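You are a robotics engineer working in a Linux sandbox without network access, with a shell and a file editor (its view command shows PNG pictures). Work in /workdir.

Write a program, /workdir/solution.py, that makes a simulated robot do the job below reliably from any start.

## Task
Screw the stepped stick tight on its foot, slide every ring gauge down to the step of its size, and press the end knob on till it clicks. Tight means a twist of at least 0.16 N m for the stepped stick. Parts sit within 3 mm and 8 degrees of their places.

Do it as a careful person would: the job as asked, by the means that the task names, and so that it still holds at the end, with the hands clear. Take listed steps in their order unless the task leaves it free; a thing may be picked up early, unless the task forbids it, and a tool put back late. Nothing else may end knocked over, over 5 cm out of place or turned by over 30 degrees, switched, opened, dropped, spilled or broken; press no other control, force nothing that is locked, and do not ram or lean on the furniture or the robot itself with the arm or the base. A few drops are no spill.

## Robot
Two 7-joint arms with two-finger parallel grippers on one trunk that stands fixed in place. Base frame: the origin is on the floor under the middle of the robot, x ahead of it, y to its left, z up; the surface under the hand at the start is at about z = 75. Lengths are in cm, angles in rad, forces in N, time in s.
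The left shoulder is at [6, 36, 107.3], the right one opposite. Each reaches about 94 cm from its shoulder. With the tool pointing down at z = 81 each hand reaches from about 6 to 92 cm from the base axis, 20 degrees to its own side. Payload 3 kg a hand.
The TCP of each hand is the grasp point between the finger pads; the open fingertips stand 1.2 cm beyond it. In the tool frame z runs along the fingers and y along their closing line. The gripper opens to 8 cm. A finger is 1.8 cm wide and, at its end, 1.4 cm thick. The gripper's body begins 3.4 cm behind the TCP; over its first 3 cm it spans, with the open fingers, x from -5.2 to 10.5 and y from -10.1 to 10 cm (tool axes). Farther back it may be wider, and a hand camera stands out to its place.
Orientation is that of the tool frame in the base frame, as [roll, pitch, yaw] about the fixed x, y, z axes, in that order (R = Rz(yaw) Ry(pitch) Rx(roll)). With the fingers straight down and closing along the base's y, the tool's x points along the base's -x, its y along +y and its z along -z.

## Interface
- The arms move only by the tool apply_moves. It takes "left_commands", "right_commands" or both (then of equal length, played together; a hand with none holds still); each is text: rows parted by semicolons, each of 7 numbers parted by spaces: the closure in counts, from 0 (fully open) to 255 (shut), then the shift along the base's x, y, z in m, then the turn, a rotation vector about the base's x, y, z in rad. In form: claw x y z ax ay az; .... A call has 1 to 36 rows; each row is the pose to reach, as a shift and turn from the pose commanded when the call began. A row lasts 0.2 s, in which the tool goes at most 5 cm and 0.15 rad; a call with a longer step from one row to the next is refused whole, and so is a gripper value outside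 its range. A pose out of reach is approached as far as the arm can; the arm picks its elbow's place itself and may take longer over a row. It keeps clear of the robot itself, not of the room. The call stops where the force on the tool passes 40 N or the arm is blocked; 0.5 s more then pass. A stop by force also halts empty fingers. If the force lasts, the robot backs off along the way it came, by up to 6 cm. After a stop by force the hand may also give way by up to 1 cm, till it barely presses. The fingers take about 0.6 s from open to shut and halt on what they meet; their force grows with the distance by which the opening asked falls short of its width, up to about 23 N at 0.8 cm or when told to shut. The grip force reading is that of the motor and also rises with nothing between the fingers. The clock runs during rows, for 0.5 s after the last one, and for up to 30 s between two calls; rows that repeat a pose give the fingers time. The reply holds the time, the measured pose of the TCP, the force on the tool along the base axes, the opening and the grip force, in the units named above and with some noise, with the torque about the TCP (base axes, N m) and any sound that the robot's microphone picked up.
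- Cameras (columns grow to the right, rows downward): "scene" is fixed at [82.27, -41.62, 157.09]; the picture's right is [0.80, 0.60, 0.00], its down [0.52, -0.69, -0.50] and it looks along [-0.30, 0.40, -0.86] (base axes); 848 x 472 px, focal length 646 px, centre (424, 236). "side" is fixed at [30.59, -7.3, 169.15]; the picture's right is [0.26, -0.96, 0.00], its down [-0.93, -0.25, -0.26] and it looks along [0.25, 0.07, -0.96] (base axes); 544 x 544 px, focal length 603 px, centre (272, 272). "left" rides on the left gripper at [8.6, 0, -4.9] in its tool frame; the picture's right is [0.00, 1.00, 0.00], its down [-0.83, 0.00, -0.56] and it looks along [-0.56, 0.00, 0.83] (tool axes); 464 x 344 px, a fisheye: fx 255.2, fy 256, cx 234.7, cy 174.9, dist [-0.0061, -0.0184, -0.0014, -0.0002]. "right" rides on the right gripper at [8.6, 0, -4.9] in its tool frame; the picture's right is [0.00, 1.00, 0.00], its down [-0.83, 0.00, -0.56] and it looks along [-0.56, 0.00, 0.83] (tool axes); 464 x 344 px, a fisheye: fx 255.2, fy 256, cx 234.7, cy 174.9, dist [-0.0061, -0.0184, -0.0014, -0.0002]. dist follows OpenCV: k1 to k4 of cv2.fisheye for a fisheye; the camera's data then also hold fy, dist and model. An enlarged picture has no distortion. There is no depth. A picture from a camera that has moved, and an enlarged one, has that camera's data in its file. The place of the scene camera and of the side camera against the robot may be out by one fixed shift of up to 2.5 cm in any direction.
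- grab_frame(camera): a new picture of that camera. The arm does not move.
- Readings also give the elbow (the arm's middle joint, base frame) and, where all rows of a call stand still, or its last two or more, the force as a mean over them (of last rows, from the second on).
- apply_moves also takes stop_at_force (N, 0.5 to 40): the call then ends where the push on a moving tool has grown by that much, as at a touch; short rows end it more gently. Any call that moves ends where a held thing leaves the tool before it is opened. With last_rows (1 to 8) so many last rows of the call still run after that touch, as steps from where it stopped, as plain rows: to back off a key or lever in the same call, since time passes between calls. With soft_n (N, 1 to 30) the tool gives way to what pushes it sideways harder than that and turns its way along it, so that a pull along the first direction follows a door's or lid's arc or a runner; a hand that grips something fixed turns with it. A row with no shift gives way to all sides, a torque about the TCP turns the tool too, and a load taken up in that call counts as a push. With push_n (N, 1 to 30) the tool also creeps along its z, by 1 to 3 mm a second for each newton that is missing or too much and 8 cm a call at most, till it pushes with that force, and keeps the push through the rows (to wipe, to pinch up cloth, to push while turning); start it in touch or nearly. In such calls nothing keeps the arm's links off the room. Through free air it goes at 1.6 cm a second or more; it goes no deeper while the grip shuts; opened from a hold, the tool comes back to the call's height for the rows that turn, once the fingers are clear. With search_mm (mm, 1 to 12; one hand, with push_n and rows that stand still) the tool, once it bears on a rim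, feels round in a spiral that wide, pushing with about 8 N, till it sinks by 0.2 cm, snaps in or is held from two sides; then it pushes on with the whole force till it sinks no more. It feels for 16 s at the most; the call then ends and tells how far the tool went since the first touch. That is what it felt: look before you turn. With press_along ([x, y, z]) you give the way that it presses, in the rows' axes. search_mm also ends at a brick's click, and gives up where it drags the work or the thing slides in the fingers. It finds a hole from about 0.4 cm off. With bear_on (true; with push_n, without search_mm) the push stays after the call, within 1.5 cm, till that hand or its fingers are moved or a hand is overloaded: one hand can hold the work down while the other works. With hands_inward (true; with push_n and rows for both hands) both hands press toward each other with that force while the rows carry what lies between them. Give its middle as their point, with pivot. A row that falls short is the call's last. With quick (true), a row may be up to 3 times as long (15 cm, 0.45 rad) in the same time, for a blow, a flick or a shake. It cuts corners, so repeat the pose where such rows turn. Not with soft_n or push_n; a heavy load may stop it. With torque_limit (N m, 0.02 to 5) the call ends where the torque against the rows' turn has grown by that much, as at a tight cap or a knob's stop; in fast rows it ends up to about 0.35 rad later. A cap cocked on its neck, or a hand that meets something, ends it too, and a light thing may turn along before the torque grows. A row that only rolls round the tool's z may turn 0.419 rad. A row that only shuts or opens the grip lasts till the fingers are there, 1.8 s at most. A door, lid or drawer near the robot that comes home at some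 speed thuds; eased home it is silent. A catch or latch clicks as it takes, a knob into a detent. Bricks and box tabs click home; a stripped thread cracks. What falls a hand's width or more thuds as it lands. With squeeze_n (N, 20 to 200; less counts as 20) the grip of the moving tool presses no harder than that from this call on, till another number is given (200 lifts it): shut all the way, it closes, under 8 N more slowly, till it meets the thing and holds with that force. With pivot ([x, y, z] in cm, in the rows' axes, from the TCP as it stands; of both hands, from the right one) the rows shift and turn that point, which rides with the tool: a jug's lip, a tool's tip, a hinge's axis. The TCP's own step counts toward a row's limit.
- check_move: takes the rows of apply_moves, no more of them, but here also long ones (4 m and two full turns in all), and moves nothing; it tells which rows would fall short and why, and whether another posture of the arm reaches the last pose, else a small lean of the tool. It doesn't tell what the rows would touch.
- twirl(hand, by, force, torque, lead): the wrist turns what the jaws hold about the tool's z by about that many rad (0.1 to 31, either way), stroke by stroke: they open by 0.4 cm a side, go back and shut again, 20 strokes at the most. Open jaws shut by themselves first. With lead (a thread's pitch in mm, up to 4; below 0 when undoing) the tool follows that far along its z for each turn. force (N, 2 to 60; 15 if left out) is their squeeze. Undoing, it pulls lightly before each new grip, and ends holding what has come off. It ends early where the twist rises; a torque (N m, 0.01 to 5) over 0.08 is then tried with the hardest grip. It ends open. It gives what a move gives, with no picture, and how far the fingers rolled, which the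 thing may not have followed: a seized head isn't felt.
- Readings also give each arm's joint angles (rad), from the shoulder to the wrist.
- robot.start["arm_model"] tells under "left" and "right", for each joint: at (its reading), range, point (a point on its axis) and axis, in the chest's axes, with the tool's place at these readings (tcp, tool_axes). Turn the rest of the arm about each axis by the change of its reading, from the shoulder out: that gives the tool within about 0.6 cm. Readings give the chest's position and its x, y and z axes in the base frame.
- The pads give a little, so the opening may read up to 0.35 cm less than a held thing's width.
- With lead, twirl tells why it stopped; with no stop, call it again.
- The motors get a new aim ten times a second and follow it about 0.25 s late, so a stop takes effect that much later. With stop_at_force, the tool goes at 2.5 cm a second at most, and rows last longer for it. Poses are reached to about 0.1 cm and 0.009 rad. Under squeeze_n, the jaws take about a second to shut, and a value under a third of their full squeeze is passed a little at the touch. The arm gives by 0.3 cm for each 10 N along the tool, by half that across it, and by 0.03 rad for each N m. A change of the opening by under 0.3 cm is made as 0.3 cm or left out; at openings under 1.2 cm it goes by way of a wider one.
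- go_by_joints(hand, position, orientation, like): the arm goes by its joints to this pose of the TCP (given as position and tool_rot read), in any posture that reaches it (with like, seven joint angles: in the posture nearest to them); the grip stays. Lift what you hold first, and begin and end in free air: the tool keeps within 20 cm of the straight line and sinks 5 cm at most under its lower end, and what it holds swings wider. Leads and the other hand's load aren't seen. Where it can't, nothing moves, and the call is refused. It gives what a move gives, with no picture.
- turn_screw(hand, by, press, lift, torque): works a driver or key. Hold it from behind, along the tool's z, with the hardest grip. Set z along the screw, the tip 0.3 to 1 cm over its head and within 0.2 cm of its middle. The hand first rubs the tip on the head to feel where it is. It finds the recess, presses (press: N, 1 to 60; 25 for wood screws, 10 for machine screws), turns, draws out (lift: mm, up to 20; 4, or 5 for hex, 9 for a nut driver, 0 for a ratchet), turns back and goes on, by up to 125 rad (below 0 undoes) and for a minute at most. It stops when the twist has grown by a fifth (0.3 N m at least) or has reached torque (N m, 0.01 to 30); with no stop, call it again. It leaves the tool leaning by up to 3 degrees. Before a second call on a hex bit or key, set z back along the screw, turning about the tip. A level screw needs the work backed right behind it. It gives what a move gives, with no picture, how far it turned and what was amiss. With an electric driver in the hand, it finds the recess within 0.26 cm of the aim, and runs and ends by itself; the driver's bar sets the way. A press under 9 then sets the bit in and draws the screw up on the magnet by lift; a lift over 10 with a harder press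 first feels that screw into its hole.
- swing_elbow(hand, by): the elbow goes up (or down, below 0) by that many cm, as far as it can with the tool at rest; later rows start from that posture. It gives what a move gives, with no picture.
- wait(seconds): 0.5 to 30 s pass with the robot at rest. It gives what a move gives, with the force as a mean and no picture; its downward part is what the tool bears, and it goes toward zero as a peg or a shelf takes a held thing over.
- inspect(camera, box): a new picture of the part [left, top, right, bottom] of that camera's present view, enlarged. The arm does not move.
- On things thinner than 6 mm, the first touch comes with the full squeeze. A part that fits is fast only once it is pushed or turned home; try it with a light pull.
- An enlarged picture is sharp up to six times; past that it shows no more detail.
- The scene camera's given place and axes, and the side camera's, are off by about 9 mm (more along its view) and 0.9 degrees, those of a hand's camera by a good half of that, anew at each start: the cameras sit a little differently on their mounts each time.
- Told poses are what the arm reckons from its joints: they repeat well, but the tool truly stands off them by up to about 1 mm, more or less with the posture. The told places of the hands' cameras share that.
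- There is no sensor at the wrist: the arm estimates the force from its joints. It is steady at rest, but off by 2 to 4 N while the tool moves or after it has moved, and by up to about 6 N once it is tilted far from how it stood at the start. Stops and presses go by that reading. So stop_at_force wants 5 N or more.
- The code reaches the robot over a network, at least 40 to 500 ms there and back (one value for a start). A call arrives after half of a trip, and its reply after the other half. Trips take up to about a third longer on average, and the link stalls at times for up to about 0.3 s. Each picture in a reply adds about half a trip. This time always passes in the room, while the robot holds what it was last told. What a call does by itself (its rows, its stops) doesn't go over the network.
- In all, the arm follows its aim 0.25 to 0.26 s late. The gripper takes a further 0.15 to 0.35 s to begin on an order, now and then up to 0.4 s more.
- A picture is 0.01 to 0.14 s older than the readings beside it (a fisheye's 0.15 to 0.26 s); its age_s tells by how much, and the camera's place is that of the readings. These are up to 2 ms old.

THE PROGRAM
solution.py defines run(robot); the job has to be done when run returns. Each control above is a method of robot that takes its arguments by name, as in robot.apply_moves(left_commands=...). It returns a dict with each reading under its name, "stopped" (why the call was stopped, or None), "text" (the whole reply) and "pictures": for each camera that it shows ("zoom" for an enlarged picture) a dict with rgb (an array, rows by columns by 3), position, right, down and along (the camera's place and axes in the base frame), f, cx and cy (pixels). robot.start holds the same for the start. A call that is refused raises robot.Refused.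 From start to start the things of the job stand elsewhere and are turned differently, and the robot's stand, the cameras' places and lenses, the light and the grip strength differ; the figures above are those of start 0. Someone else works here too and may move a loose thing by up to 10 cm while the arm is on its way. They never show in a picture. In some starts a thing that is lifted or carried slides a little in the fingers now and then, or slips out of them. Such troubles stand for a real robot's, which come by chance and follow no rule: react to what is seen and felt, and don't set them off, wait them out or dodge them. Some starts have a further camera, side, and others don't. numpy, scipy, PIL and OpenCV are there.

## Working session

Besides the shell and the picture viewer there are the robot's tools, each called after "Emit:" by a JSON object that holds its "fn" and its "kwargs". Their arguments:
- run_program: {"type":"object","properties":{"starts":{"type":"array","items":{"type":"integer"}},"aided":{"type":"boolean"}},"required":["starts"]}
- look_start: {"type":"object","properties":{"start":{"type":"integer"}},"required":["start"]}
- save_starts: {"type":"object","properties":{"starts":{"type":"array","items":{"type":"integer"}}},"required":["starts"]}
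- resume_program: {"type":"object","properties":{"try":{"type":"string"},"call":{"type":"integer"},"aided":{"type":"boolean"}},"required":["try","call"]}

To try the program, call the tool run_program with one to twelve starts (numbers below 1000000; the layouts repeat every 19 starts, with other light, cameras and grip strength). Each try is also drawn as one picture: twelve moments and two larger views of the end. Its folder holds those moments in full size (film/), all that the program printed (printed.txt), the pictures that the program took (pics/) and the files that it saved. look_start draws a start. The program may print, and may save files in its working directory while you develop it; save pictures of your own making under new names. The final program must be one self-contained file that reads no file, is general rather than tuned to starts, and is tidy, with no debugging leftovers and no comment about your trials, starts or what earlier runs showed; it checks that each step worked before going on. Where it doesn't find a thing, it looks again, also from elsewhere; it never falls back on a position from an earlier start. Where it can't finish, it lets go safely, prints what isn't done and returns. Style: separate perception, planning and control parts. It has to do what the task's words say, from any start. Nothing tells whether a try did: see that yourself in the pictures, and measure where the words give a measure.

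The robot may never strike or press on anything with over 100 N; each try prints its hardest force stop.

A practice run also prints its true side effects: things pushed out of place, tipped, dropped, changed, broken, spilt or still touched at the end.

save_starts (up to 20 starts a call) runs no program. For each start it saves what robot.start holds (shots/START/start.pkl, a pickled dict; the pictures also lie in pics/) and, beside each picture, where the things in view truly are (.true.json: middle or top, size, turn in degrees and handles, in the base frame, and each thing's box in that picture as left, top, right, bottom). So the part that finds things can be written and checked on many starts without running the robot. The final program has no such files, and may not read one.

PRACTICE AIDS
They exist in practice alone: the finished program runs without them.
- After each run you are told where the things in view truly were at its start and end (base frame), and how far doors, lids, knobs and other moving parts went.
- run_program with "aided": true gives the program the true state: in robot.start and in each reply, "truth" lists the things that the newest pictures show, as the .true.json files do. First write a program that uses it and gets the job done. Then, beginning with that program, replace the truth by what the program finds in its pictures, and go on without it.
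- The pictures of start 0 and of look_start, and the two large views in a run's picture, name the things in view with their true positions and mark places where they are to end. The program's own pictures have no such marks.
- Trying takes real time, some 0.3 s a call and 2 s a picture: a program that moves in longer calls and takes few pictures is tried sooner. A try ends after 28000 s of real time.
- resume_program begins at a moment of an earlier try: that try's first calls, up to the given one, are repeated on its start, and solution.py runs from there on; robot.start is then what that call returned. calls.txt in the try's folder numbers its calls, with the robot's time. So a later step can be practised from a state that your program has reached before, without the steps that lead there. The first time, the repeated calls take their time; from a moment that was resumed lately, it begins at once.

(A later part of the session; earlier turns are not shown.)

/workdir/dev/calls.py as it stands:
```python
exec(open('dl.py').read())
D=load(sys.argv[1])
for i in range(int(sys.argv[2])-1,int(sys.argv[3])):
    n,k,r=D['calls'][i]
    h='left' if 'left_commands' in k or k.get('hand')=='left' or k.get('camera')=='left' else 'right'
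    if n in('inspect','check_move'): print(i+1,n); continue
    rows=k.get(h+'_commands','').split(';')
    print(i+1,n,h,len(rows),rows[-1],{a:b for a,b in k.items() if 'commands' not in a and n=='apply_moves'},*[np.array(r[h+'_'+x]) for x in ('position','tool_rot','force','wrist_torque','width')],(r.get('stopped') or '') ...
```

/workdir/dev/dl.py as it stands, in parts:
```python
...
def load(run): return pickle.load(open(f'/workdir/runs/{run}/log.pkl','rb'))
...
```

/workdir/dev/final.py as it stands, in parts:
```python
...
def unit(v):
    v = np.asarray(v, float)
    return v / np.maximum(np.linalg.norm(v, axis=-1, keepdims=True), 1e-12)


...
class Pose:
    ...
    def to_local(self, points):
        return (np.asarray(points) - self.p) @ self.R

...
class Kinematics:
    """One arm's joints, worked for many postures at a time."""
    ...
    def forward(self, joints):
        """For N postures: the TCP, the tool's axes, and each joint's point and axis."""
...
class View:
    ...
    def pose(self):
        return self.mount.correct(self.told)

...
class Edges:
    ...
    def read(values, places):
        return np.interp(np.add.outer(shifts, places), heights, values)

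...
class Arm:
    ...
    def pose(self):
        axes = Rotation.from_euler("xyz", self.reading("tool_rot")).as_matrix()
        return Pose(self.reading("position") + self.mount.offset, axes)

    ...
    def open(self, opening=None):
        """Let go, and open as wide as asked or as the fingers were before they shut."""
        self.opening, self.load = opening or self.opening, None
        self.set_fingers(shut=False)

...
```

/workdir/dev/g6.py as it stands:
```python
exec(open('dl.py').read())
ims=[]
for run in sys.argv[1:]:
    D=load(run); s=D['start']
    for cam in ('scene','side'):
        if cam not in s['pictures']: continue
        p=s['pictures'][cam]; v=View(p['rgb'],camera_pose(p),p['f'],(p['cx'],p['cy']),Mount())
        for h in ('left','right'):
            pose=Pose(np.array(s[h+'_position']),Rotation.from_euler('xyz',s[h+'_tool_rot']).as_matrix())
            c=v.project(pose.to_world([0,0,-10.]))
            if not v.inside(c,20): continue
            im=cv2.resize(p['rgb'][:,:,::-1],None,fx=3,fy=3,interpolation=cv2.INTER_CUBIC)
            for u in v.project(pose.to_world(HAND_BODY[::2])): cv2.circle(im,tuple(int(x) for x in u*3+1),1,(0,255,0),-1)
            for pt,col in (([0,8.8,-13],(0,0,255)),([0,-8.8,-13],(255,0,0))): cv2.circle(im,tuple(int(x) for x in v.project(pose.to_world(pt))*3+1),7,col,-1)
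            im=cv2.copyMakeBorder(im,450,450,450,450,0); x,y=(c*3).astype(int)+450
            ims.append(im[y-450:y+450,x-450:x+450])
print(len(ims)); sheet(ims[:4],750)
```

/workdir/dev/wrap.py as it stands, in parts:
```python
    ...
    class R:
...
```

Emit:
{"fn": "run_program", "kwargs": {"starts": [570000,570001,570002,570003], "aided": true}}

```text
start 570000: the program ran to its end; ended at 943 s after 401 calls; force stops 0; side effects: none; picture: runs/044_start570000/film.png
truly, at the start (base frame, cm): blue ring gauge middle [50.5, -13.8, 75.4], turned -95.0 degrees; orange ring gauge middle [49.8, 3.5, 75.4], turned -21.0 degrees; green ring gauge middle [73.9, -21.5, 75.4], turned -85.0 degrees; purple ring gauge middle [59.6, 3.8, 75.4], turned -52.0 degrees; yellow ring gauge middle [74.7, -12.7, 75.4], turned 111.0 degrees; red ring gauge middle [67.7, 1.1, 76.0], turned -16.0 degrees; teal ring gauge middle [57.2, -5.3, 75.4], turned 13.0 degrees; stepped stick middle [67.3, 21.9, 76.6], turned 115.0 degrees; end knob middle [72.0, 8.5, 75.9], turned 79.0 degrees; stick board middle [60.7, 15.8, 76.0], turned -90.0 degrees; gauge board middle [63.5, -20.5, 75.8], turned -90.0 degrees; crucible middle [64.6, 33.3, 76.8], turned -80.0 degrees; crucible carriage middle [55.0, 33.0, 75.9], turned -93.0 degrees; gauge leaflet middle [87.9, -4.7, 88.3], turned -89.0 degrees; plaster flask middle [64.5, 42.0, 78.3], turned -90.0 degrees; flask chock middle [64.5, 42.0, 76.2], turned -90.0 degrees
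truly, at the end (base frame, cm): blue ring gauge middle [65.5, -3.5, 78.9], turned -65.0 degrees; orange ring gauge middle [65.5, -3.5, 80.4], turned -46.0 degrees; green ring gauge middle [65.5, -3.5, 82.0], turned -56.0 degrees; purple ring gauge middle [65.5, -3.5, 83.6], turned -82.0 degrees; yellow ring gauge middle [65.5, -3.5, 85.2], turned 143.0 degrees; red ring gauge middle [65.5, -3.5, 86.8], turned 6.0 degrees; teal ring gauge middle [65.5, -3.5, 88.4], turned 44.0 degrees; stepped stick middle [65.5, -3.5, 83.6], turned 7.0 degrees; end knob middle [65.5, -3.5, 90.6], turned -161.0 degrees; flask cradle middle [55.0, 41.5, 76.3], turned -86.0 degrees; crucible carriage middle [55.0, 33.0, 75.9], turned -93.0 degrees
Done: the stick is tight, and the rings and the knob are on.

start 570001: the program ran to its end; ended at 979 s after 425 calls; force stops 0; side effects: none; picture: runs/044_start570001/film.png
truly, at the start (base frame, cm): blue ring gauge middle [69.0, 5.2, 76.4], turned -167.0 degrees; orange ring gauge middle [49.8, 16.7, 75.4], turned -151.0 degrees; green ring gauge middle [76.4, 19.1, 75.4], turned -10.0 degrees; purple ring gauge middle [76.3, -9.0, 75.4], turned -153.0 degrees; yellow ring gauge middle [79.6, -19.8, 75.4], turned -141.0 degrees; red ring gauge middle [77.4, 13.6, 75.4], turned 155.0 degrees; teal ring gauge middle [65.2, -25.5, 75.4], turned -172.0 degrees; stepped stick middle [62.1, 12.2, 76.2], turned -85.0 degrees; end knob middle [50.2, 29.9, 75.9], turned 27.0 degrees; gauge board middle [63.5, -10.5, 75.8], turned -90.0 degrees; stick board middle [63.5, 23.5, 76.0], turned -90.0 degrees; crucible carriage middle [55.0, 43.0, 75.9], turned -93.0 degrees; crucible middle [64.6, 43.3, 76.8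], turned -80.0 degrees; plaster flask middle [64.5, 52.0, 78.3], turned -90.0 degrees; flask cradle middle [55.0, 51.5, 76.3], turned -86.0 degrees; flask chock middle [64.5, 52.0, 76.2], turned -90.0 degrees
truly, at the end (base frame, cm): blue ring gauge middle [65.5, 6.5, 78.9], turned -176.0 degrees; orange ring gauge middle [65.5, 6.5, 80.4], turned -68.0 degrees; green ring gauge middle [65.5, 6.5, 82.0], turned -19.0 degrees; purple ring gauge middle [65.5, 6.5, 83.6], turned -112.0 degrees; yellow ring gauge middle [65.5, 6.5, 85.2], turned -113.0 degrees; red ring gauge middle [65.5, 6.5, 86.8], turned 144.0 degrees; teal ring gauge middle [65.5, 6.5, 88.4], turned 151.0 degrees; stepped stick middle [65.5, 6.5, 83.6], turned -28.0 degrees; end knob middle [65.5, 6.5, 90.6], turned 4.0 degrees; crucible carriage middle [55.0, 43.0, 75.9], turned -93.0 degrees
Setback: the red ring gauge is not where it was.
Done: the stick is tight, and the rings and the knob are on.

start 570002: the program ran to its end; ended at 1028 s after 457 calls; force stops 0; side effects: none; picture: runs/044_start570002/film.png
truly, at the start (base frame, cm): blue ring gauge middle [48.9, 3.9, 75.4], turned -106.0 degrees; orange ring gauge middle [63.9, -21.1, 76.4], turned 163.0 degrees; green ring gauge middle [58.3, -31.8, 75.4], turned -121.0 degrees; purple ring gauge middle [70.2, -12.3, 75.4], turned 136.0 degrees; yellow ring gauge middle [70.7, -19.9, 75.4], turned 144.0 degrees; red ring gauge middle [38.9, -13.5, 75.4], turned -41.0 degrees; teal ring gauge middle [69.7, 7.3, 75.4], turned 27.0 degrees; stepped stick middle [72.0, 3.5, 76.2], turned 97.0 degrees; end knob middle [65.9, 3.7, 75.9], turned -160.0 degrees; gauge board middle [57.3, -17.3,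 75.8], turned -80.0 degrees; stick board middle [58.5, 13.5, 76.0], turned -90.0 degrees; gauge leaflet middle [87.0, 0.6, 88.3], turned -89.0 degrees; crucible middle [59.6, 33.3, 76.8], turned -80.0 degrees; crucible carriage middle [50.0, 33.0, 75.9], turned -93.0 degrees; plaster flask middle [59.5, 42.0, 78.3], turned -90.0 degrees; flask chock middle [59.5, 42.0, 76.2], turned -90.0 degrees
truly, at the end (base frame, cm): blue ring gauge middle [60.5, -3.5, 78.9], turned -127.0 degrees; orange ring gauge middle [60.5, -3.5, 80.4], turned 95.0 degrees; green ring gauge middle [60.5, -3.5, 82.0], turned 169.0 degrees; purple ring gauge middle [60.5, -3.5, 83.6], turned 76.0 degrees; yellow ring gauge middle [60.5, -3.5, 85.2], turned 88.0 degrees; red ring gauge middle [60.5, -3.5, 86.8], turned 15.0 degrees; teal ring gauge middle [60.5, -3.5, 88.4], turned 79.0 degrees; stepped stick middle [60.5, -3.5, 83.6], turned 151.0 degrees; end knob middle [60.5, -3.5, 90.6], turned -179.0 degrees; flask cradle middle [50.0, 41.5, 76.3], turned -86.0 degrees; crucible carriage middle [50.0, 33.0, 75.9], turned -93.0 degrees; plaster flask middle [59.5, 42.0, 78.3], turned -90.0 degrees; crucible middle [59.6, 33.3, 76.8], turned -80.0 degrees
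Setback: the hand met something on its way to the purple ring gauge.
Setback: the yellow ring gauge is not where it was.
Done: the stick is tight, and the rings and the knob are on.

start 570003: the program ran to its end; ended at 976 s after 443 calls; force stops 0; side effects: none; picture: runs/044_start570003/film.png
truly, at the start (base frame, cm): blue ring gauge middle [65.6, 1.0, 76.0], turned -89.0 degrees; orange ring gauge middle [50.6, 6.8, 75.4], turned 139.0 degrees; green ring gauge middle [74.0, -10.3, 75.4], turned 50.0 degrees; purple ring gauge middle [70.8, -23.0, 75.4], turned -9.0 degrees; yellow ring gauge middle [45.8, -22.4, 75.4], turned -166.0 degrees; red ring gauge middle [62.3, -14.6, 76.4], turned -27.0 degrees; teal ring gauge middle [44.6, -4.5, 75.4], turned -148.0 degrees; stepped stick middle [69.2, 14.0, 76.7], turned -29.0 degrees; end knob middle [72.9, 2.6, 75.9], turned 128.0 degrees; stick board middle [60.3, 18.3, 76.0], turned -94.0 degrees; gauge board middle [63.5, -10.5, 75.8], turned -90.0 degrees; gauge leaflet middle [88.1, 9.6, 88.3], turned -91.0 degrees; crucible carriage middle [55.0, 43.0, 75.9], turned -93.0 degrees; crucible middle [64.6, 43.3, 76.8], turned -80.0 degrees; plaster flask middle [64.5, 52.0, 78.3], turned -90.0 degrees; flask cradle middle [55.0, 51.5, 76.3], turned -86.0 degrees
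truly, at the end (base frame, cm): blue ring gauge middle [65.5, 6.5, 78.9], turned -67.0 degrees; orange ring gauge middle [65.5, 6.5, 80.4], turned 133.0 degrees; green ring gauge middle [65.5, 6.5, 82.0], turned 92.0 degrees; purple ring gauge middle [65.5, 6.5, 83.6], turned -38.0 degrees; yellow ring gauge middle [65.5, 6.5, 85.2], turned 114.0 degrees; red ring gauge middle [65.5, 6.5, 86.8], turned 79.0 degrees; teal ring gauge middle [65.5, 6.5, 88.4], turned -118.0 degrees; stepped stick middle [65.5, 6.5, 83.6], turned -29.0 degrees; end knob middle [65.5, 6.5, 90.6], turned -92.0 degrees; crucible carriage middle [55.0, 43.0, 75.9], turned -93.0 degrees
Setback: the orange ring gauge is not where it was.
Done: the stick is tight, and the rings and the knob are on.
```

Emit:
{"fn": "run_program", "kwargs": {"starts": [570004,570005,570006,570007], "aided": true}}

```text
start 570004: the program ran to its end; ended at 956 s after 418 calls; force stops 0; side effects: none; picture: runs/045_start570004/film.png
truly, at the start (base frame, cm): blue ring gauge middle [76.5, -25.4, 75.4], turned -108.0 degrees; orange ring gauge middle [72.9, 3.2, 75.4], turned -57.0 degrees; green ring gauge middle [56.3, -3.9, 75.4], turned -48.0 degrees; purple ring gauge middle [42.5, -16.4, 75.4], turned 128.0 degrees; yellow ring gauge middle [75.8, 12.6, 75.4], turned -158.0 degrees; red ring gauge middle [74.7, -6.8, 75.4], turned -106.0 degrees; teal ring gauge middle [76.5, -1.3, 75.4], turned 79.0 degrees; stepped stick middle [53.0, 5.0, 76.2], turned 111.0 degrees; end knob middle [59.0, 21.8, 75.9], turned -175.0 degrees; gauge board middle [63.5, -20.5, 75.8], turned -90.0 degrees; crucible carriage middle [55.0, 33.0, 75.9], turned -93.0 degrees; crucible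 middle [64.6, 33.3, 76.8], turned -80.0 degrees; stick board middle [64.3, 14.2, 76.0], turned -87.0 degrees; flask cradle middle [55.0, 41.5, 76.3], turned -86.0 degrees; plaster flask middle [64.5, 42.0, 78.3], turned -90.0 degrees; flask chock middle [64.5, 42.0, 76.2], turned -90.0 degrees
truly, at the end (base frame, cm): blue ring gauge middle [65.5, -3.5, 78.9], turned -159.0 degrees; orange ring gauge middle [65.5, -3.5, 80.4], turned 12.0 degrees; green ring gauge middle [65.5, -3.5, 82.0], turned -39.0 degrees; purple ring gauge middle [65.5, -3.5, 83.6], turned -175.0 degrees; yellow ring gauge middle [65.5, -3.5, 85.2], turned 161.0 degrees; red ring gauge middle [65.5, -3.5, 86.8], turned -119.0 degrees; teal ring gauge middle [65.5, -3.5, 88.4], turned 104.0 degrees; stepped stick middle [65.5, -3.5, 83.6], turned 44.0 degrees; end knob middle [65.5, -3.5, 90.6], turned -86.0 degrees; flask cradle middle [55.0, 41.5, 76.3], turned -86.0 degrees; crucible carriage middle [55.0, 33.0, 75.9], turned -93.0 degrees
Setback: the left arm was stopped: stopped in row 14 (left hand): the held thing left the tool; the commanded 
Done: the stick is tight, and the rings and the knob are on.

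start 570005: the program ran to its end; ended at 942 s after 481 calls; force stops 0; side effects: none; picture: runs/045_start570005/film.png
truly, at the start (base frame, cm): blue ring gauge middle [57.1, 2.7, 75.4], turned -17.0 degrees; orange ring gauge middle [72.5, -40.6, 75.4], turned 87.0 degrees; green ring gauge middle [63.7, 0.9, 75.4], turned -71.0 degrees; purple ring gauge middle [52.2, -16.5, 76.0], turned 53.0 degrees; yellow ring gauge middle [75.1, -4.2, 75.4], turned -142.0 degrees; red ring gauge middle [75.2, -14.4, 75.4], turned -32.0 degrees; teal ring gauge middle [56.9, -9.3, 75.4], turned -115.0 degrees; stepped stick middle [53.5, 17.0, 76.7], turned -44.0 degrees; end knob middle [69.2, -1.7, 75.9], turned -115.0 degrees; gauge board middle [60.4, -24.8, 75.8], turned -89.0 degrees; stick board middle [61.3, 10.8, 76.0], turned -84.0 degrees; crucible carriage middle [55.0, 28.0, 75.9], turned -93.0 degrees; crucible middle [64.6, 28.3, 76.8], turned -80.0 degrees; plaster flask middle [64.5, 37.0, 78.3], turned -90.0 degrees; flask cradle middle [55.0, 36.5, 76.3], turned -86.0 degrees; flask chock middle [64.5, 37.0, 76.2], turned -90.0 degrees
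truly, at the end (base frame, cm): blue ring gauge middle [65.5, -8.5, 78.9], turned -98.0 degrees; orange ring gauge middle [65.5, -8.5, 80.4], turned 118.0 degrees; green ring gauge middle [65.5, -8.5, 82.0], turned -92.0 degrees; purple ring gauge middle [65.5, -8.5, 83.6], turned -22.0 degrees; yellow ring gauge middle [65.5, -8.5, 85.2], turned -132.0 degrees; red ring gauge middle [65.5, -8.5, 86.8], turned -13.0 degrees; teal ring gauge middle [65.5, -8.5, 88.4], turned -99.0 degrees; stepped stick middle [65.5, -8.5, 83.6], turned -26.0 degrees; end knob middle [65.5, -8.5, 90.6], turned -115.0 degrees; flask cradle middle [55.0, 36.5, 76.3], turned -86.0 degrees
Setback: the fingers shut to 4.1 cm instead of 3.0 to 3.7 cm.
Setback: the fingers shut to 4.1 cm instead of 3.0 to 3.7 cm.
Done: the stick is tight, and the rings and the knob are on.

start 570006: the program ran to its end; ended at 927 s after 472 calls; force stops 0; side effects: none; picture: runs/045_start570006/film.png
truly, at the start (base frame, cm): blue ring gauge middle [58.3, 6.8, 75.4], turned -35.0 degrees; orange ring gauge middle [58.3, 13.4, 75.4], turned -80.0 degrees; green ring gauge middle [77.3, 14.8, 75.4], turned -111.0 degrees; purple ring gauge middle [49.6, 4.7, 75.4], turned 177.0 degrees; yellow ring gauge middle [65.3, -1.0, 75.4], turned -29.0 degrees; red ring gauge middle [69.6, -5.4, 75.9], turned 2.0 degrees; teal ring gauge middle [63.4, 12.9, 75.4], turned -29.0 degrees; stepped stick middle [57.6, 30.3, 76.6], turned -77.0 degrees; end knob middle [63.8, 32.9, 75.9], turned -40.0 degrees; gauge board middle [71.3, -14.6, 75.8], turned -91.0 degrees; crucible carriage middle [60.0, 43.0, 75.9], turned -93.0 degrees; stick board middle [65.5, 23.2, 76.0], turned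 -79.0 degrees; crucible middle [69.6, 43.3, 76.8], turned -80.0 degrees; flask cradle middle [60.0, 51.5, 76.3], turned -86.0 degrees; plaster flask middle [69.5, 52.0, 78.3], turned -90.0 degrees; flask chock middle [69.5, 52.0, 76.2], turned -90.0 degrees
truly, at the end (base frame, cm): blue ring gauge middle [70.5, 6.5, 78.9], turned -54.0 degrees; orange ring gauge middle [70.5, 6.5, 80.4], turned -13.0 degrees; green ring gauge middle [70.5, 6.5, 82.0], turned -43.0 degrees; purple ring gauge middle [70.5, 6.5, 83.6], turned 158.0 degrees; yellow ring gauge middle [70.5, 6.5, 85.2], turned -90.0 degrees; red ring gauge middle [70.5, 6.5, 86.8], turned 75.0 degrees; teal ring gauge middle [70.5, 6.5, 88.4], turned -70.0 degrees; stepped stick middle [70.5, 6.5, 83.6], turned -21.0 degrees; end knob middle [70.5, 6.5, 90.6], turned 30.0 degrees
Setback: the yellow ring gauge is not where it was.
Done: the stick is tight, and the rings and the knob are on.

start 570007: the program ran to its end; ended at 797 s after 362 calls; force stops 0; side effects: none; picture: runs/045_start570007/film.png
truly, at the start (base frame, cm): blue ring gauge middle [71.7, 12.6, 75.4], turned 51.0 degrees; orange ring gauge middle [48.4, 0.7, 75.4], turned 58.0 degrees; green ring gauge middle [52.2, 13.1, 75.4], turned 25.0 degrees; purple ring gauge middle [73.2, -6.9, 76.1], turned -59.0 degrees; yellow ring gauge middle [57.4, 14.8, 75.4], turned -48.0 degrees; red ring gauge middle [56.5, 1.6, 75.4], turned 24.0 degrees; teal ring gauge middle [57.1, -16.0, 76.4], turned 95.0 degrees; stepped stick middle [68.2, 28.4, 76.7], turned 151.0 degrees; end knob middle [75.1, 0.1, 75.9], turned 75.0 degrees; stick board middle [64.1, 23.5, 76.0], turned -96.0 degrees; crucible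 carriage middle [55.0, 43.0, 75.9], turned -93.0 degrees; crucible middle [64.6, 43.3, 76.8], turned -80.0 degrees; flask cradle middle [55.0, 51.5, 76.3], turned -86.0 degrees; plaster flask middle [64.5, 52.0, 78.3], turned -90.0 degrees; gauge board middle [64.4, -10.9, 75.8], turned -92.0 degrees; flask chock middle [64.5, 52.0, 76.2], turned -90.0 degrees
truly, at the end (base frame, cm): blue ring gauge middle [65.5, 6.5, 78.9], turned 147.0 degrees; orange ring gauge middle [65.5, 6.5, 80.4], turned 58.0 degrees; green ring gauge middle [65.5, 6.5, 82.0], turned -6.0 degrees; purple ring gauge middle [65.5, 6.5, 83.6], turned -70.0 degrees; yellow ring gauge middle [65.5, 6.5, 85.2], turned 21.0 degrees; red ring gauge middle [65.5, 6.5, 86.8], turned 14.0 degrees; teal ring gauge middle [65.5, 6.5, 88.4], turned -35.0 degrees; stepped stick middle [65.5, 6.5, 83.6], turned -9.0 degrees; end knob middle [65.5, 6.5, 90.6], turned -174.0 degrees; crucible carriage middle [55.0, 43.0, 75.9], turned -93.0 degrees
Done: the stick is tight, and the rings and the knob are on.
```

```bash
cd /workdir/dev; grep -B4 -A3 "met something" ../runs/044_start570002/trace.txt | cut -c1-170; grep -B4 -A1 "shut to" ../runs/045_start570005/trace.txt | cut -c1-170; grep -h -B1 "second look" ../runs/04[45]_*/trace.txt | grep -v '^--' | cut -c12-140 | awk '{print $1,$2,$3,$4,$5,$6,$(NF-4),$(NF-3),$(NF-2),$NF}'
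```

```text
  583 #238 slide_on_ring purple ring gauge
  587 #240 take_posture right [ 1.68  0.34 -1.39] -> [ 0.76  0.08 -0.37] at [ 59. -10. 105.]
  590 #241 take_posture right [ 0.78  0.08 -0.39] -> [ 0.78  0.08 -0.39] at [ 59. -10. 105.]
  598 #245    find_again p69 purple 0.90 moved[-0.15 -0.01  0.  ] tilt 0.0 err[-0.03 -0.09  0.05] tilt 0/0
Setback: the hand met something on its way to the purple ring gauge.
  600 #247 recover 
  606 #250 survey 
  615 #254    find_on_stick p70 purple 0.00 over 5.55 err[-9.74  8.72 13.8 ] tilt 0/0
  254 #140     twirl None ['fingers rolled: 17.802', 'strokes: 7']
  325 #141     twirl None ['fingers rolled: 12.881', 'strokes: 8']
  335 #146    stick_on_foot p58 0.002692609133021051
  335 #146 tighten_collar 
Setback: the fingers shut to 4.1 cm instead of 3.0 to 3.7 cm.
  360 #155 recover 
--
  410 #208    read_scene p93 foot [65.46 -8.45 75.  ] blue [57.1  2.8 75.4] 0; oran [ 72.5 -40.5  75.4] 0; gree [63.7  1.  75.4] 0; purp [ 52.1 -16.5  76. ] 32; yell [75.
  410 #208 screw_stick 
  439 #212    stick_on_foot p94 0.04670836438370429
  439 #212 tighten_collar 
Setback: the fingers shut to 4.1 cm instead of 3.0 to 3.7 cm.
  471 #224 recover 
find_again p51 red ri 0.93 moved[-0.06 0.07 0. ] 45/46
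second look p52 red ri 0.95 0.08 -0. ] 45/46
find_again p50 blue r 0.50 moved[-0.23 err[-0.22 0.04 -0.15] 0/6
second look p51 blue r 0.50 err[-0.11 -0.02 -0.15] 0/6
find_again p50 blue r 0.96 moved[ err[-0.02 0. -0.08] 20/21
second look p51 blue r 0.93 err[-0.03 0.01 -0.08] 20/21
find_again p142 purple 0.83 moved[0.04 0.02 err[-0.07 -0.02 -0.01] 31/32
second look p143 purple 0.85 moved[0.06 err[-0.05 0.01 0.03] 35/32
find_again p50 red ri 0.90 moved[-0.04 err[-0.06 -0.09 0.07] 90/90
second look p51 red ri 0.88 err[-0.06 -0.08 0.06] 90/90
find_again p52 red ri 0.88 moved[0.02 err[-0.01 -0.04 0.07] 90/90
second look p53 red ri 0.90 err[-0.01 -0.03 0.06] 90/90
find_again p108 red ri 0.91 moved[-0. 0. -0.05 0.07] 91/90
second look p109 red ri 0.89 err[-0. -0.05 0.06] 90/90
find_again p110 red ri 0.90 moved[0.04 0.03 -0.07 0.07] 89/90
second look p111 red ri 0.89 0. -0.07 0.06] 90/90
find_again p112 red ri 0.93 moved[ 0.02 -0.05 0.07] 89/90
second look p113 red ri 0.95 0.02 -0.11 0.06] 90/90
find_again p71 purple 0.86 moved[ 0.09 err[-0.03 -0. -0.06] 35/37
second look p72 purple 0.88 moved[ 0.01 -0.02 -0.05] 36/37
```

```bash
cd /workdir/dev; python3 calls.py 044_start570002 243 248 | cut -c1-260; python3 calls.py 045_start570005 147 157 | cut -c1-260;  python3 calls.py 045_start570005 213 225 | cut -c1-260; grep -A9 "#224 recover" ../runs/045_start570005/trace.txt | cut -c1-150; grep -A22 -m1 "put_aside red" ../runs/045_start570006/trace.txt | cut -c1-120 | grep -v "second look"
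```

```text
243 apply_moves right 25 128 0.11048 -0.02406 -0.24308 -0.91494 -0.63725 1.42033 {} [ 70.39 -12.32  80.66] [-3.14 -0.66 -0.18] [ 1.  -0.6  1.7] [0.23 0.16 0.21] 4.05 
244 apply_moves right 3 142 0.00000 0.00000 0.00000 0.00000 0.00000 0.00000 {} [ 70.39 -12.32  80.68] [-3.14 -0.66 -0.18] [ 1.1 -0.8  1.7] [0.24 0.17 0.23] 3.57 
245 inspect
246 apply_moves right 3 142 -0.00197 -0.00005 -0.02098 -0.00145 -0.00098 0.00449 {} [ 70.2  -12.47  78.56] [-3.13 -0.65 -0.18] [ 5.6 -1.8  3.4] [0.52 0.9  0.1 ] 3.57 
247 apply_moves right 11 142 -0.00007 0.00145 -0.01978 -0.00940 -0.01378 0.00223 {'stop_at_force': 7} [ 70.22 -12.44  78.47] [-3.13 -0.65 -0.18] [ 4.  -3.3 -0.9] [0.37 0.3  0.12] 3.57 stopped in row 2 (right hand): the force
248 wait right 1  {} [ 70.33 -12.46  78.57] [-3.13 -0.66 -0.18] [ 5.4 -2.7 -0.9] [ 0.33  0.38 -0.18] 3.57 
147 check_move
148 apply_moves left 24 128 0.01109 -0.07015 -0.00782 1.09032 -0.30166 -1.19353 {} [65.38 -8.61 93.57] [-2.9  -0.68  0.37] [ 0.4 -0.9  1.9] [-0.06  0.26  0.12] 4.0 
149 apply_moves left 3 96 0.00000 0.00000 0.00000 0.00000 0.00000 0.00000 {} [65.38 -8.61 93.57] [-2.9  -0.68  0.37] [ 0.3 -0.9  1.8] [-0.05  0.25  0.12] 4.99 
150 apply_moves left 36 96 -0.00020 -0.00051 -0.13934 0.00515 0.00322 -0.00016 {'stop_at_force': 7} [65.36 -8.69 79.62] [-2.89 -0.68  0.36] [ 0.  -1.  -0.5] [0.18 0.03 0.22] 4.99 
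151 apply_moves left 8 96 -0.00001 0.00025 -0.00982 -0.00123 -0.00134 -0.00148 {'stop_at_force': 7} [65.38 -8.69 78.66] [-2.89 -0.68  0.36] [ 0.3 -0.6  0.8] [0.06 0.13 0.26] 4.99 
152 apply_moves left 2 96 -0.00021 0.00025 -0.00022 -0.00123 -0.00134 -0.00148 {} [65.36 -8.69 78.55] [-2.89 -0.68  0.36] [ 0.2 -0.9  1. ] [0.14 0.26 0.33] 4.99 
153 wait right 1  {} [ 41.96 -35.98 118.01] [-3.14 -0.01 -3.14] [ 1.4 -0.4  0.2] [ 0.03  0.1  -0.11] 8.01 
154 inspect
155 apply_moves left 3 255 0.00000 0.00000 0.00000 0.00000 0.00000 0.00000 {} [65.54 -9.04 78.5 ] [-2.91 -0.68  0.37] [ 9.4 -8.8 -3.3] [-0.5  -0.36  0.17] 4.11 
156 wait right 1  {} [ 42.   -36.   117.99] [-3.14 -0.01 -3.14] [-0.1  0.4 -1.2] [-0.1  -0.13 -0.13] 8.01 
157 apply_moves left 3 96 0.00000 0.00000 0.00000 0.00000 0.00000 0.00000 {} [65.54 -9.05 78.49] [-2.91 -0.68  0.37] [0.  0.2 1.3] [-0.11  0.04  0.11] 5.02 
213 check_move
214 apply_moves right 18 0 -0.18596 -0.23400 0.23910 -0.12494 0.33036 -0.69607 {} [ 41.88 -35.98 118.  ] [-3.14  0.    3.14] [ 1.   0.9 -1.4] [-0.04  0.33 -0.07] 7.92 
215 go_by_joints right 1  {} [ 41.88 -35.96 118.04] [3.14 0.   3.14] [-0.2  0.8 -0.4] [-0.28  0.15  0.01] 7.92 
216 check_move
217 apply_moves left 32 96 0.23321 -0.44728 -0.24562 0.76862 0.53686 -2.37420 {} [65.4  -8.7  93.52] [-2.89 -0.68  0.55] [ 0.5 -1.7 -0.6] [0.31 0.15 0.2 ] 4.97 
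218 apply_moves left 3 96 0.00000 0.00000 0.00000 0.00000 0.00000 0.00000 {} [65.39 -8.71 93.52] [-2.89 -0.68  0.55] [ 0.5 -1.6 -0.6] [0.3  0.14 0.19] 4.97 
219 apply_moves left 36 96 0.00011 0.00020 -0.13885 0.00150 -0.00116 -0.00492 {'stop_at_force': 7} [65.43 -8.66 79.66] [-2.89 -0.68  0.54] [-1.2 -2.4  0.5] [0.25 0.02 0.28] 4.97 
220 apply_moves left 7 96 -0.00029 -0.00028 -0.01022 0.00020 -0.00199 0.00268 {'stop_at_force': 7} [65.43 -8.69 78.7 ] [-2.89 -0.68  0.54] [-0.3 -1.6 -0.1] [ 0.17 -0.04  0.18] 4.97 
221 apply_moves left 2 96 -0.00029 0.00002 -0.00062 0.00020 -0.00199 0.00268 {} [65.37 -8.69 78.53] [-2.89 -0.69  0.54] [-0.9 -3.2  1.3] [0.24 0.05 0.29] 4.97 
222 wait right 1  {} [ 41.89 -35.98 118.03] [3.14 0.   3.14] [0.3 1.4 0.9] [-0.19  0.18  0.01] 7.92 
223 inspect
224 apply_moves left 3 255 0.00000 0.00000 0.00000 0.00000 0.00000 0.00000 {} [65.64 -8.98 78.42] [-2.91 -0.69  0.55] [ 13.8 -14.8  -9.1] [ 0.06 -0.12  0.33] 4.09 
225 wait right 1  {} [ 41.93 -36.01 118.01] [3.14 0.   3.14] [ 1.   0.6 -0.9] [-0.12  0.25 -0.01] 7.92 
  471 #224 recover 
  476 #227 survey 
  485 #231    stick_on_foot p96 0.013462878349130847
  523 #277    read_scene p128 foot [65.46 -8.45 75.  ] blue [57.1  2.8 75.4] 0; oran [ 72.5 -40.5  75.4] 0; gree [63.7  0.9 75.4] 0; purp [ 52.1 -16.5
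  523 #277 screw_stick 
  557 #282    stick_on_foot p129 0.06430294242855439
  557 #282 tighten_collar 
  616 #308    has_turned p132 (np.False_, 0.97)
  616 #308 slide_on_ring blue ring gauge
  623 #312    find_again p133 blue r 0.78 moved[-0.02  0.01  0.  ] tilt 0.0 err[-0.01  0.08  0.05] tilt 0/0
  118 #108 put_aside red ring gauge
  162 #115    find_again p50 red ri 0.90 moved[-0.04 -0.02  0.  ] tilt 89.5 err[-0.06 -0.09  0.07] tilt 90/90
  175 #124    take right h91 t128 c3.3 w1.84 z76.97
  181 #128      down 1.98 of 2.00  F [-1.  -1.1  2.3] over -10.46
  184 #131    find_again p52 red ri 0.88 moved[0.02 0.47 0.96] tilt 89.6 err[-0.01 -0.04  0.07] tilt 90/90
  190 #137 mount_stick 
  206 #144    find_again p54 steppe 0.52 moved[-0.19 -0.11  0.  ] tilt 90.0 err[-0.14 -0.03  0.05] tilt 90/91
  212 #147    take left h103 t-90 c0.4 w1.06 z77.33
  219 #151    find_in_hand p56 steppe 0.67 moved[ 0.11  0.39 -0.35] tilt 3.3 err[0.02 0.02 0.12] tilt 3/3
  228 #157    find_in_hand p58 steppe 0.71 moved[ 0.05 -0.04 -0.02] tilt 0.6 err[ 0.   -0.02  0.03] tilt 1/1
  228 #157    axis_as_seen p58 [ 0.03 -0.03  0.  ]
  232 #159      down 1.70 of 2.34 TOUCH F [-1.5 -1.2 -1.8] over 0.64
  234 #160 screw_stick 
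  241 #164    stick_on_foot p59 0.5532388732599145
  248 #168      down 3.47 of 3.50  F [-2.   0.6  0.5] 
  311 #169     twirl None ['fingers rolled: 17.994', 'strokes: 7']
  367 #170     twirl it turns too hard, or the strokes slip, at about 0.16 N m ['fingers rolled: 6.877', 'strokes: 7', '
  373 #175    stick_on_foot p60 0.058149017349933274
  373 #175 tighten_collar 
  423 #197    has_turned p63 (np.False_, 0.74)
  423 #197 slide_on_ring blue ring gauge
```

```bash
cd /workdir/dev; cat > g7.py <<'E'
exec(open('dl.py').read())
for run in sorted(r for r in os.listdir('/workdir/runs') if r[:3]>='039' and os.path.exists(f'/workdir/runs/{r}/log.pkl')):
    C=load(run)['calls']; prev=None; out=[]
    for n,k,r in C:
        if 't' not in r: continue
        for h in('left','right'):
            c=k.get(h+'_commands','')
            if n=='apply_moves' and c.startswith('255') and prev and 4.8<prev[h+'_width']<5.2 and prev[h+'_position'][2]<79.5:
                out.append('%s %.2f>%.2f w%.2f'%(h[0],prev[h+'_position'][2],r[h+'_position'][2],r[h+'_width']))
        prev=r
    print(run[4:],' | '.join(out))
E
python3 g7.py
```

```text
start57 l 78.60>78.60 w3.57 | l 78.69>78.70 w3.42
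start59 l 78.62>78.63 w3.50 | l 78.61>78.64 w3.40 | l 78.64>78.65 w3.46 | l 78.62>78.64 w3.46
start60 r 78.60>78.62 w3.43 | r 78.67>78.62 w3.55
start64 r 78.66>78.66 w3.40 | r 78.67>78.61 w3.55
start58 r 78.62>78.73 w3.41 | r 78.65>78.62 w3.53
start61 l 78.63>78.61 w3.42 | l 78.71>78.69 w3.53
start62 l 78.64>78.65 w3.45 | l 78.67>78.71 w3.55
start63 l 78.65>78.67 w3.55 | l 78.62>78.63 w3.42
start190008 l 78.65>78.68 w3.51 | l 78.67>78.71 w3.43 | l 78.71>78.73 w3.43
start380009 r 78.69>78.65 w3.48 | r 78.64>78.66 w3.41
start570010 l 78.59>78.62 w3.50 | l 78.66>78.68 w3.43
start760011 r 78.66>78.66 w3.48 | r 78.69>78.63 w3.52 | r 78.69>78.71 w3.51 | r 78.69>78.63 w3.52
start190013 r 78.62>78.65 w3.42 | r 78.70>78.65 w3.54
start380014 l 78.65>78.66 w3.54 | l 78.69>78.70 w3.45
start570015 l 78.67>78.67 w3.50 | l 78.64>78.66 w3.48
start950012 l 78.57>78.58 w3.56 | l 78.67>78.67 w3.42
start190016 r 78.62>78.61 w3.51 | r 78.63>78.62 w3.47
start380009 r 78.63>78.65 w3.48 | r 78.71>78.70 w3.39
start380017 l 78.66>78.68 w3.40 | l 78.67>78.68 w3.40
start950012 l 78.64>78.67 w3.49 | l 78.68>78.67 w3.42
start570000 l 78.65>78.66 w3.54 | l 78.68>78.71 w3.44
start570001 r 78.66>78.64 w3.53 | r 78.70>78.71 w3.44
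start570002 l 78.58>78.62 w3.54 | l 78.69>78.69 w3.39
start570003 r 78.65>78.65 w3.45 | r 78.68>78.68 w3.39
start570004 l 78.63>78.62 w3.52 | l 78.65>78.66 w3.46
start570005 l 78.55>78.50 w4.11 | l 78.54>78.42 w4.09 | l 78.67>78.68 w3.43 | l 78.66>78.72 w3.54
start570006 l 78.66>78.65 w3.55 | l 78.68>78.73 w3.44
start570007 r 78.71>78.72 w3.49 | r 78.71>78.64 w3.51
```

```bash
cd /workdir/dev; cat > g8.py <<'E'
exec(open('dl.py').read())
D=load('044_start570002'); s=D['start']; K=Kinematics(s['arm_model']['right'],s['chest position'],s['chest axes'])
for i in (243,245,246,247):
    r=D['calls'][i][2]
    if 't' not in r: continue
    q=np.array(r['right_joint angles']); tcp,R,J,A=K.forward(q); pose=Pose(tcp[0],R[0])
    print(i+1,q,tcp,r['right_position'],r['right_force'],r['right_wrist_torque'])
    for z in (90.5,88,86): print('  stick at',z,pose.to_local([60.5,-3.5,z]))
    print('  J4,5,6',pose.to_local(J[0,4:]).ravel(),'A',(A[0,4:]@R[0]).ravel())
E
python3 g8.py
```

```text
244 [ 0.98  0.87 -0.66  1.98 -0.2  -0.09 -2.11] [[ 70.4  -12.31  80.64]] [70.39, -12.32, 80.68] [1.1, -0.8, 1.7] [0.24, 0.17, 0.23]
  stick at 90.5 [ -2.85  -6.92 -14.72]
  stick at 88 [ -4.39  -6.92 -12.75]
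  stick at 86 [ -5.61  -6.92 -11.17]
  J4,5,6 [ -4.53   7.55 -20.7   -4.53   7.55 -20.7   -0.    -0.   -10.  ] A [-0.05  0.08  1.   -0.86 -0.52  0.    0.    0.    1.  ]
246 [ 0.95  0.91 -0.62  1.97 -0.21 -0.11 -2.1 ] [[ 70.19 -12.51  78.51]] [70.2, -12.47, 78.56] [5.6, -1.8, 3.4] [0.52, 0.9, 0.1]
  stick at 90.5 [ -1.69  -7.26 -16.22]
  stick at 88 [ -3.2   -7.24 -14.23]
  stick at 86 [ -4.4   -7.22 -12.63]
  J4,5,6 [ -4.45   7.59 -20.7   -4.45   7.59 -20.7   -0.    -0.   -10.  ] A [-0.06  0.1   0.99 -0.86 -0.51  0.    0.    0.    1.  ]
247 [ 0.95  0.91 -0.63  1.96 -0.21 -0.11 -2.1 ] [[ 70.25 -12.35  78.52]] [70.22, -12.44, 78.47] [4.0, -3.3, -0.9] [0.37, 0.3, 0.12]
  stick at 90.5 [ -1.65  -7.08 -16.25]
  stick at 88 [ -3.16  -7.07 -14.26]
  stick at 86 [ -4.38  -7.05 -12.66]
  J4,5,6 [ -4.41   7.62 -20.7   -4.41   7.62 -20.7   -0.    -0.   -10.  ] A [-0.06  0.1   0.99 -0.87 -0.5   0.    0.    0.    1.  ]
248 [ 0.96  0.92 -0.64  1.97 -0.2  -0.12 -2.09] [[ 70.38 -12.63  78.58]] [70.33, -12.46, 78.57] [5.4, -2.7, -0.9] [0.33, 0.38, -0.18]
  stick at 90.5 [ -1.68  -7.29 -16.34]
  stick at 88 [ -3.21  -7.28 -14.36]
  stick at 86 [ -4.43  -7.27 -12.78]
  J4,5,6 [ -4.37   7.64 -20.7   -4.37   7.64 -20.7   -0.    -0.   -10.  ] A [-0.06  0.1   0.99 -0.87 -0.5   0.    0.    0.    1.  ]
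```

```bash
cd /workdir/dev; sed -i 's/            if not v.inside(c,20): continue/            if not v.inside(c,20) or h!=os.environ["H"]: continue\n            print(run,cam,h)/' g6.py; H=right python3 g6.py 044_start570002 044_start570000 045_start570005 045_start570004 045_start570006 045_start570007; H=left python3 g6.py 043_start190016 043_start380017 >/dev/null; H=right python3 g6.py 044_start570002 044_start570000 045_start570005 045_start570004 045_start570006 045_start570007 > /dev/null
```

```text
044_start570002 side right
044_start570000 scene right
045_start570005 side right
045_start570004 side right
045_start570006 scene right
045_start570006 side right
045_start570007 side right
7
```

View /workdir/tmp/sheet.png

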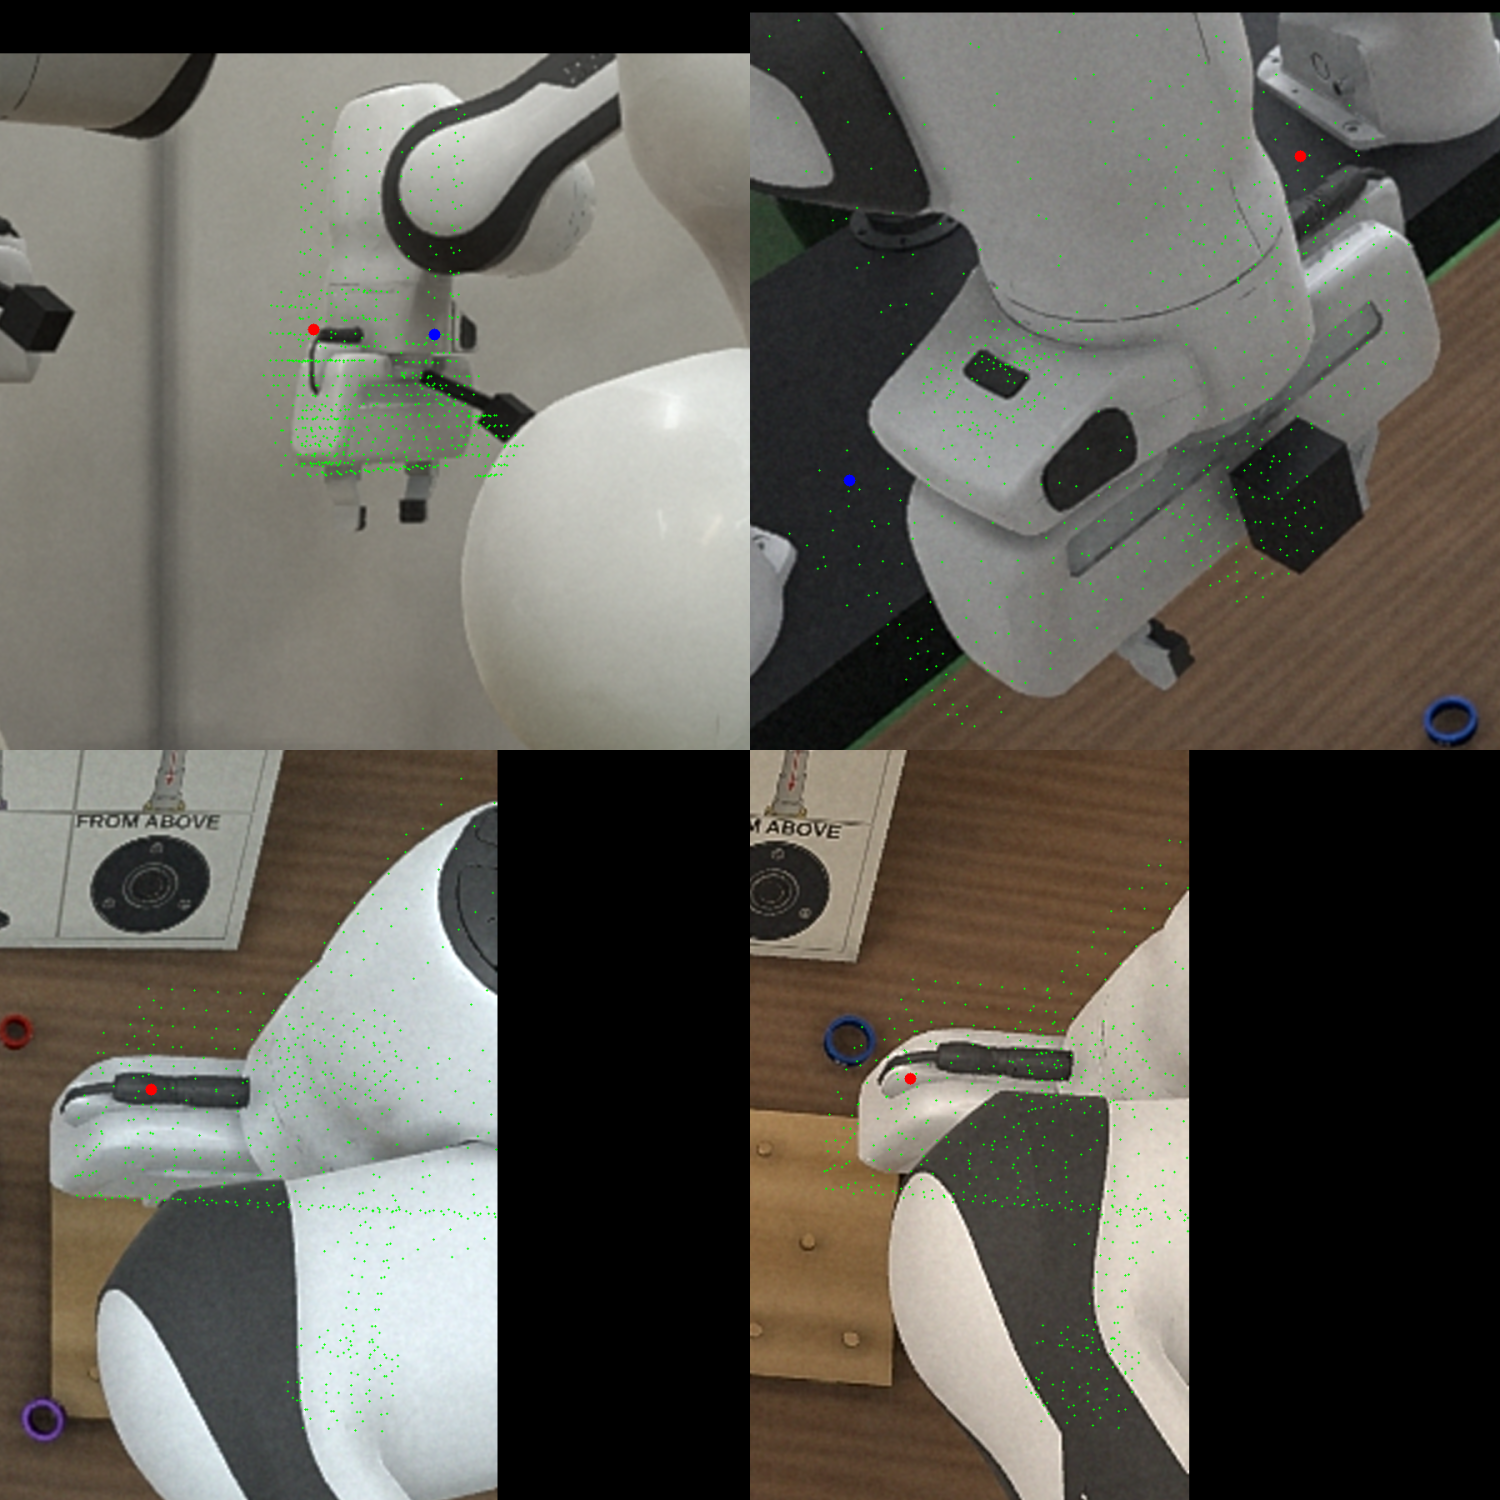

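```bash
cd /workdir/dev; grep -A1 blocked ../runs/041_start380009/trace.txt | head -2 | cut -c1-130; cat > g9.py <<'E'
exec(open('dl.py').read())
for run in sorted(r for r in os.listdir('/workdir/runs') if r[:3]>='041' and os.path.exists(f'/workdir/runs/{r}/log.pkl')):
    D=load(run); s=D['start']; line=run
    for h in('left','right'):
        K=Kinematics(s['arm_model'][h],s['chest position'],s['chest axes'])
        q=np.array([r[h+'_joint angles'] for n,k,r in D['calls'] if 't' in r]); tcp,R,J,A=K.forward(q)
        hand=np.cross(unit(J[0,5]-J[0,6]),A[0,5])@R[0][:,2]
        line+=' %s hand %.1f minus %.1f plus %.1f'%(h,hand,(J[:,5]-8*A[:,5])[:,2].min(),(J[:,5]+8*A[:,5])[:,2].min())
    print(line)
print(np.round(s['arm_model']['left']['axis'],2).tolist(),np.round(s['arm_model']['right']['axis'],2).tolist())
E
python3 g9.py
```

```text
  676 #306     apply_moves stopped in row 19 (left hand): the arm was blocked (forearm on something outside); the commanded pose i
  676 #306 {'left_position': array([64.46,  6.3 , 85.76]), 'left_tool_rot': array([ 2.5 , -1.28,  0.79]), 'left_force': array([-1.
041_start190008 left hand 0.6 minus 89.9 plus 92.0 right hand 0.6 minus 90.9 plus 92.2
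041_start380009 left hand 0.6 minus 80.3 plus 93.7 right hand 0.6 minus 93.6 plus 91.6
041_start570010 left hand 0.6 minus 91.3 plus 96.2 right hand 0.6 minus 91.7 plus 86.9
041_start760011 left hand 0.6 minus 93.2 plus 97.1 right hand 0.6 minus 94.7 plus 91.6
042_start190013 left hand 0.6 minus 94.9 plus 94.5 right hand 0.6 minus 92.5 plus 87.0
042_start380014 left hand 0.6 minus 86.8 plus 88.2 right hand 0.6 minus 93.6 plus 89.7
042_start570015 left hand 0.6 minus 91.1 plus 97.0 right hand 0.6 minus 94.0 plus 85.9
042_start950012 left hand 0.6 minus 91.6 plus 91.2 right hand 0.6 minus 97.1 plus 97.1
043_start190016 left hand 0.6 minus 86.6 plus 87.8 right hand 0.6 minus 100.0 plus 91.4
043_start380009 left hand 0.6 minus 93.7 plus 97.0 right hand 0.6 minus 92.9 plus 91.6
043_start380017 left hand 0.6 minus 90.5 plus 97.2 right hand 0.6 minus 94.1 plus 89.3
043_start950012 left hand 0.6 minus 90.7 plus 93.4 right hand 0.6 minus 95.2 plus 93.9
044_start570000 left hand 0.6 minus 92.1 plus 92.1 right hand 0.6 minus 94.6 plus 89.4
044_start570001 left hand 0.6 minus 86.1 plus 86.4 right hand 0.6 minus 93.0 plus 88.0
044_start570002 left hand 0.6 minus 93.3 plus 90.2 right hand 0.6 minus 90.4 plus 88.0
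044_start570003 left hand 0.6 minus 93.4 plus 97.1 right hand 0.6 minus 91.4 plus 89.9
045_start570004 left hand 0.6 minus 89.6 plus 89.4 right hand 0.6 minus 90.0 plus 93.0
045_start570005 left hand 0.6 minus 90.9 plus 98.1 right hand 0.6 minus 96.5 plus 91.0
045_start570006 left hand 0.6 minus 88.5 plus 86.6 right hand 0.6 minus 88.7 plus 92.6
045_start570007 left hand 0.6 minus 87.3 plus 90.8 right hand 0.6 minus 93.5 plus 91.4
[[0.0, 0.0, -1.0], [0.11, 0.99, 0.0], [0.15, -0.02, -0.99], [0.19, 0.98, 0.01], [-0.77, 0.14, 0.62], [0.18, 0.98, 0.0], [0.0, 0.0, 1.0]] [[0.0, 0.0, 1.0], [-0.37, 0.93, 0.0], [-0.16, -0.06, 0.98], [-0.45, 0.89, -0.02], [0.8, 0.4, -0.44], [-0.45, 0.89, 0.0], [-0.0, 0.0, -1.0]]
```

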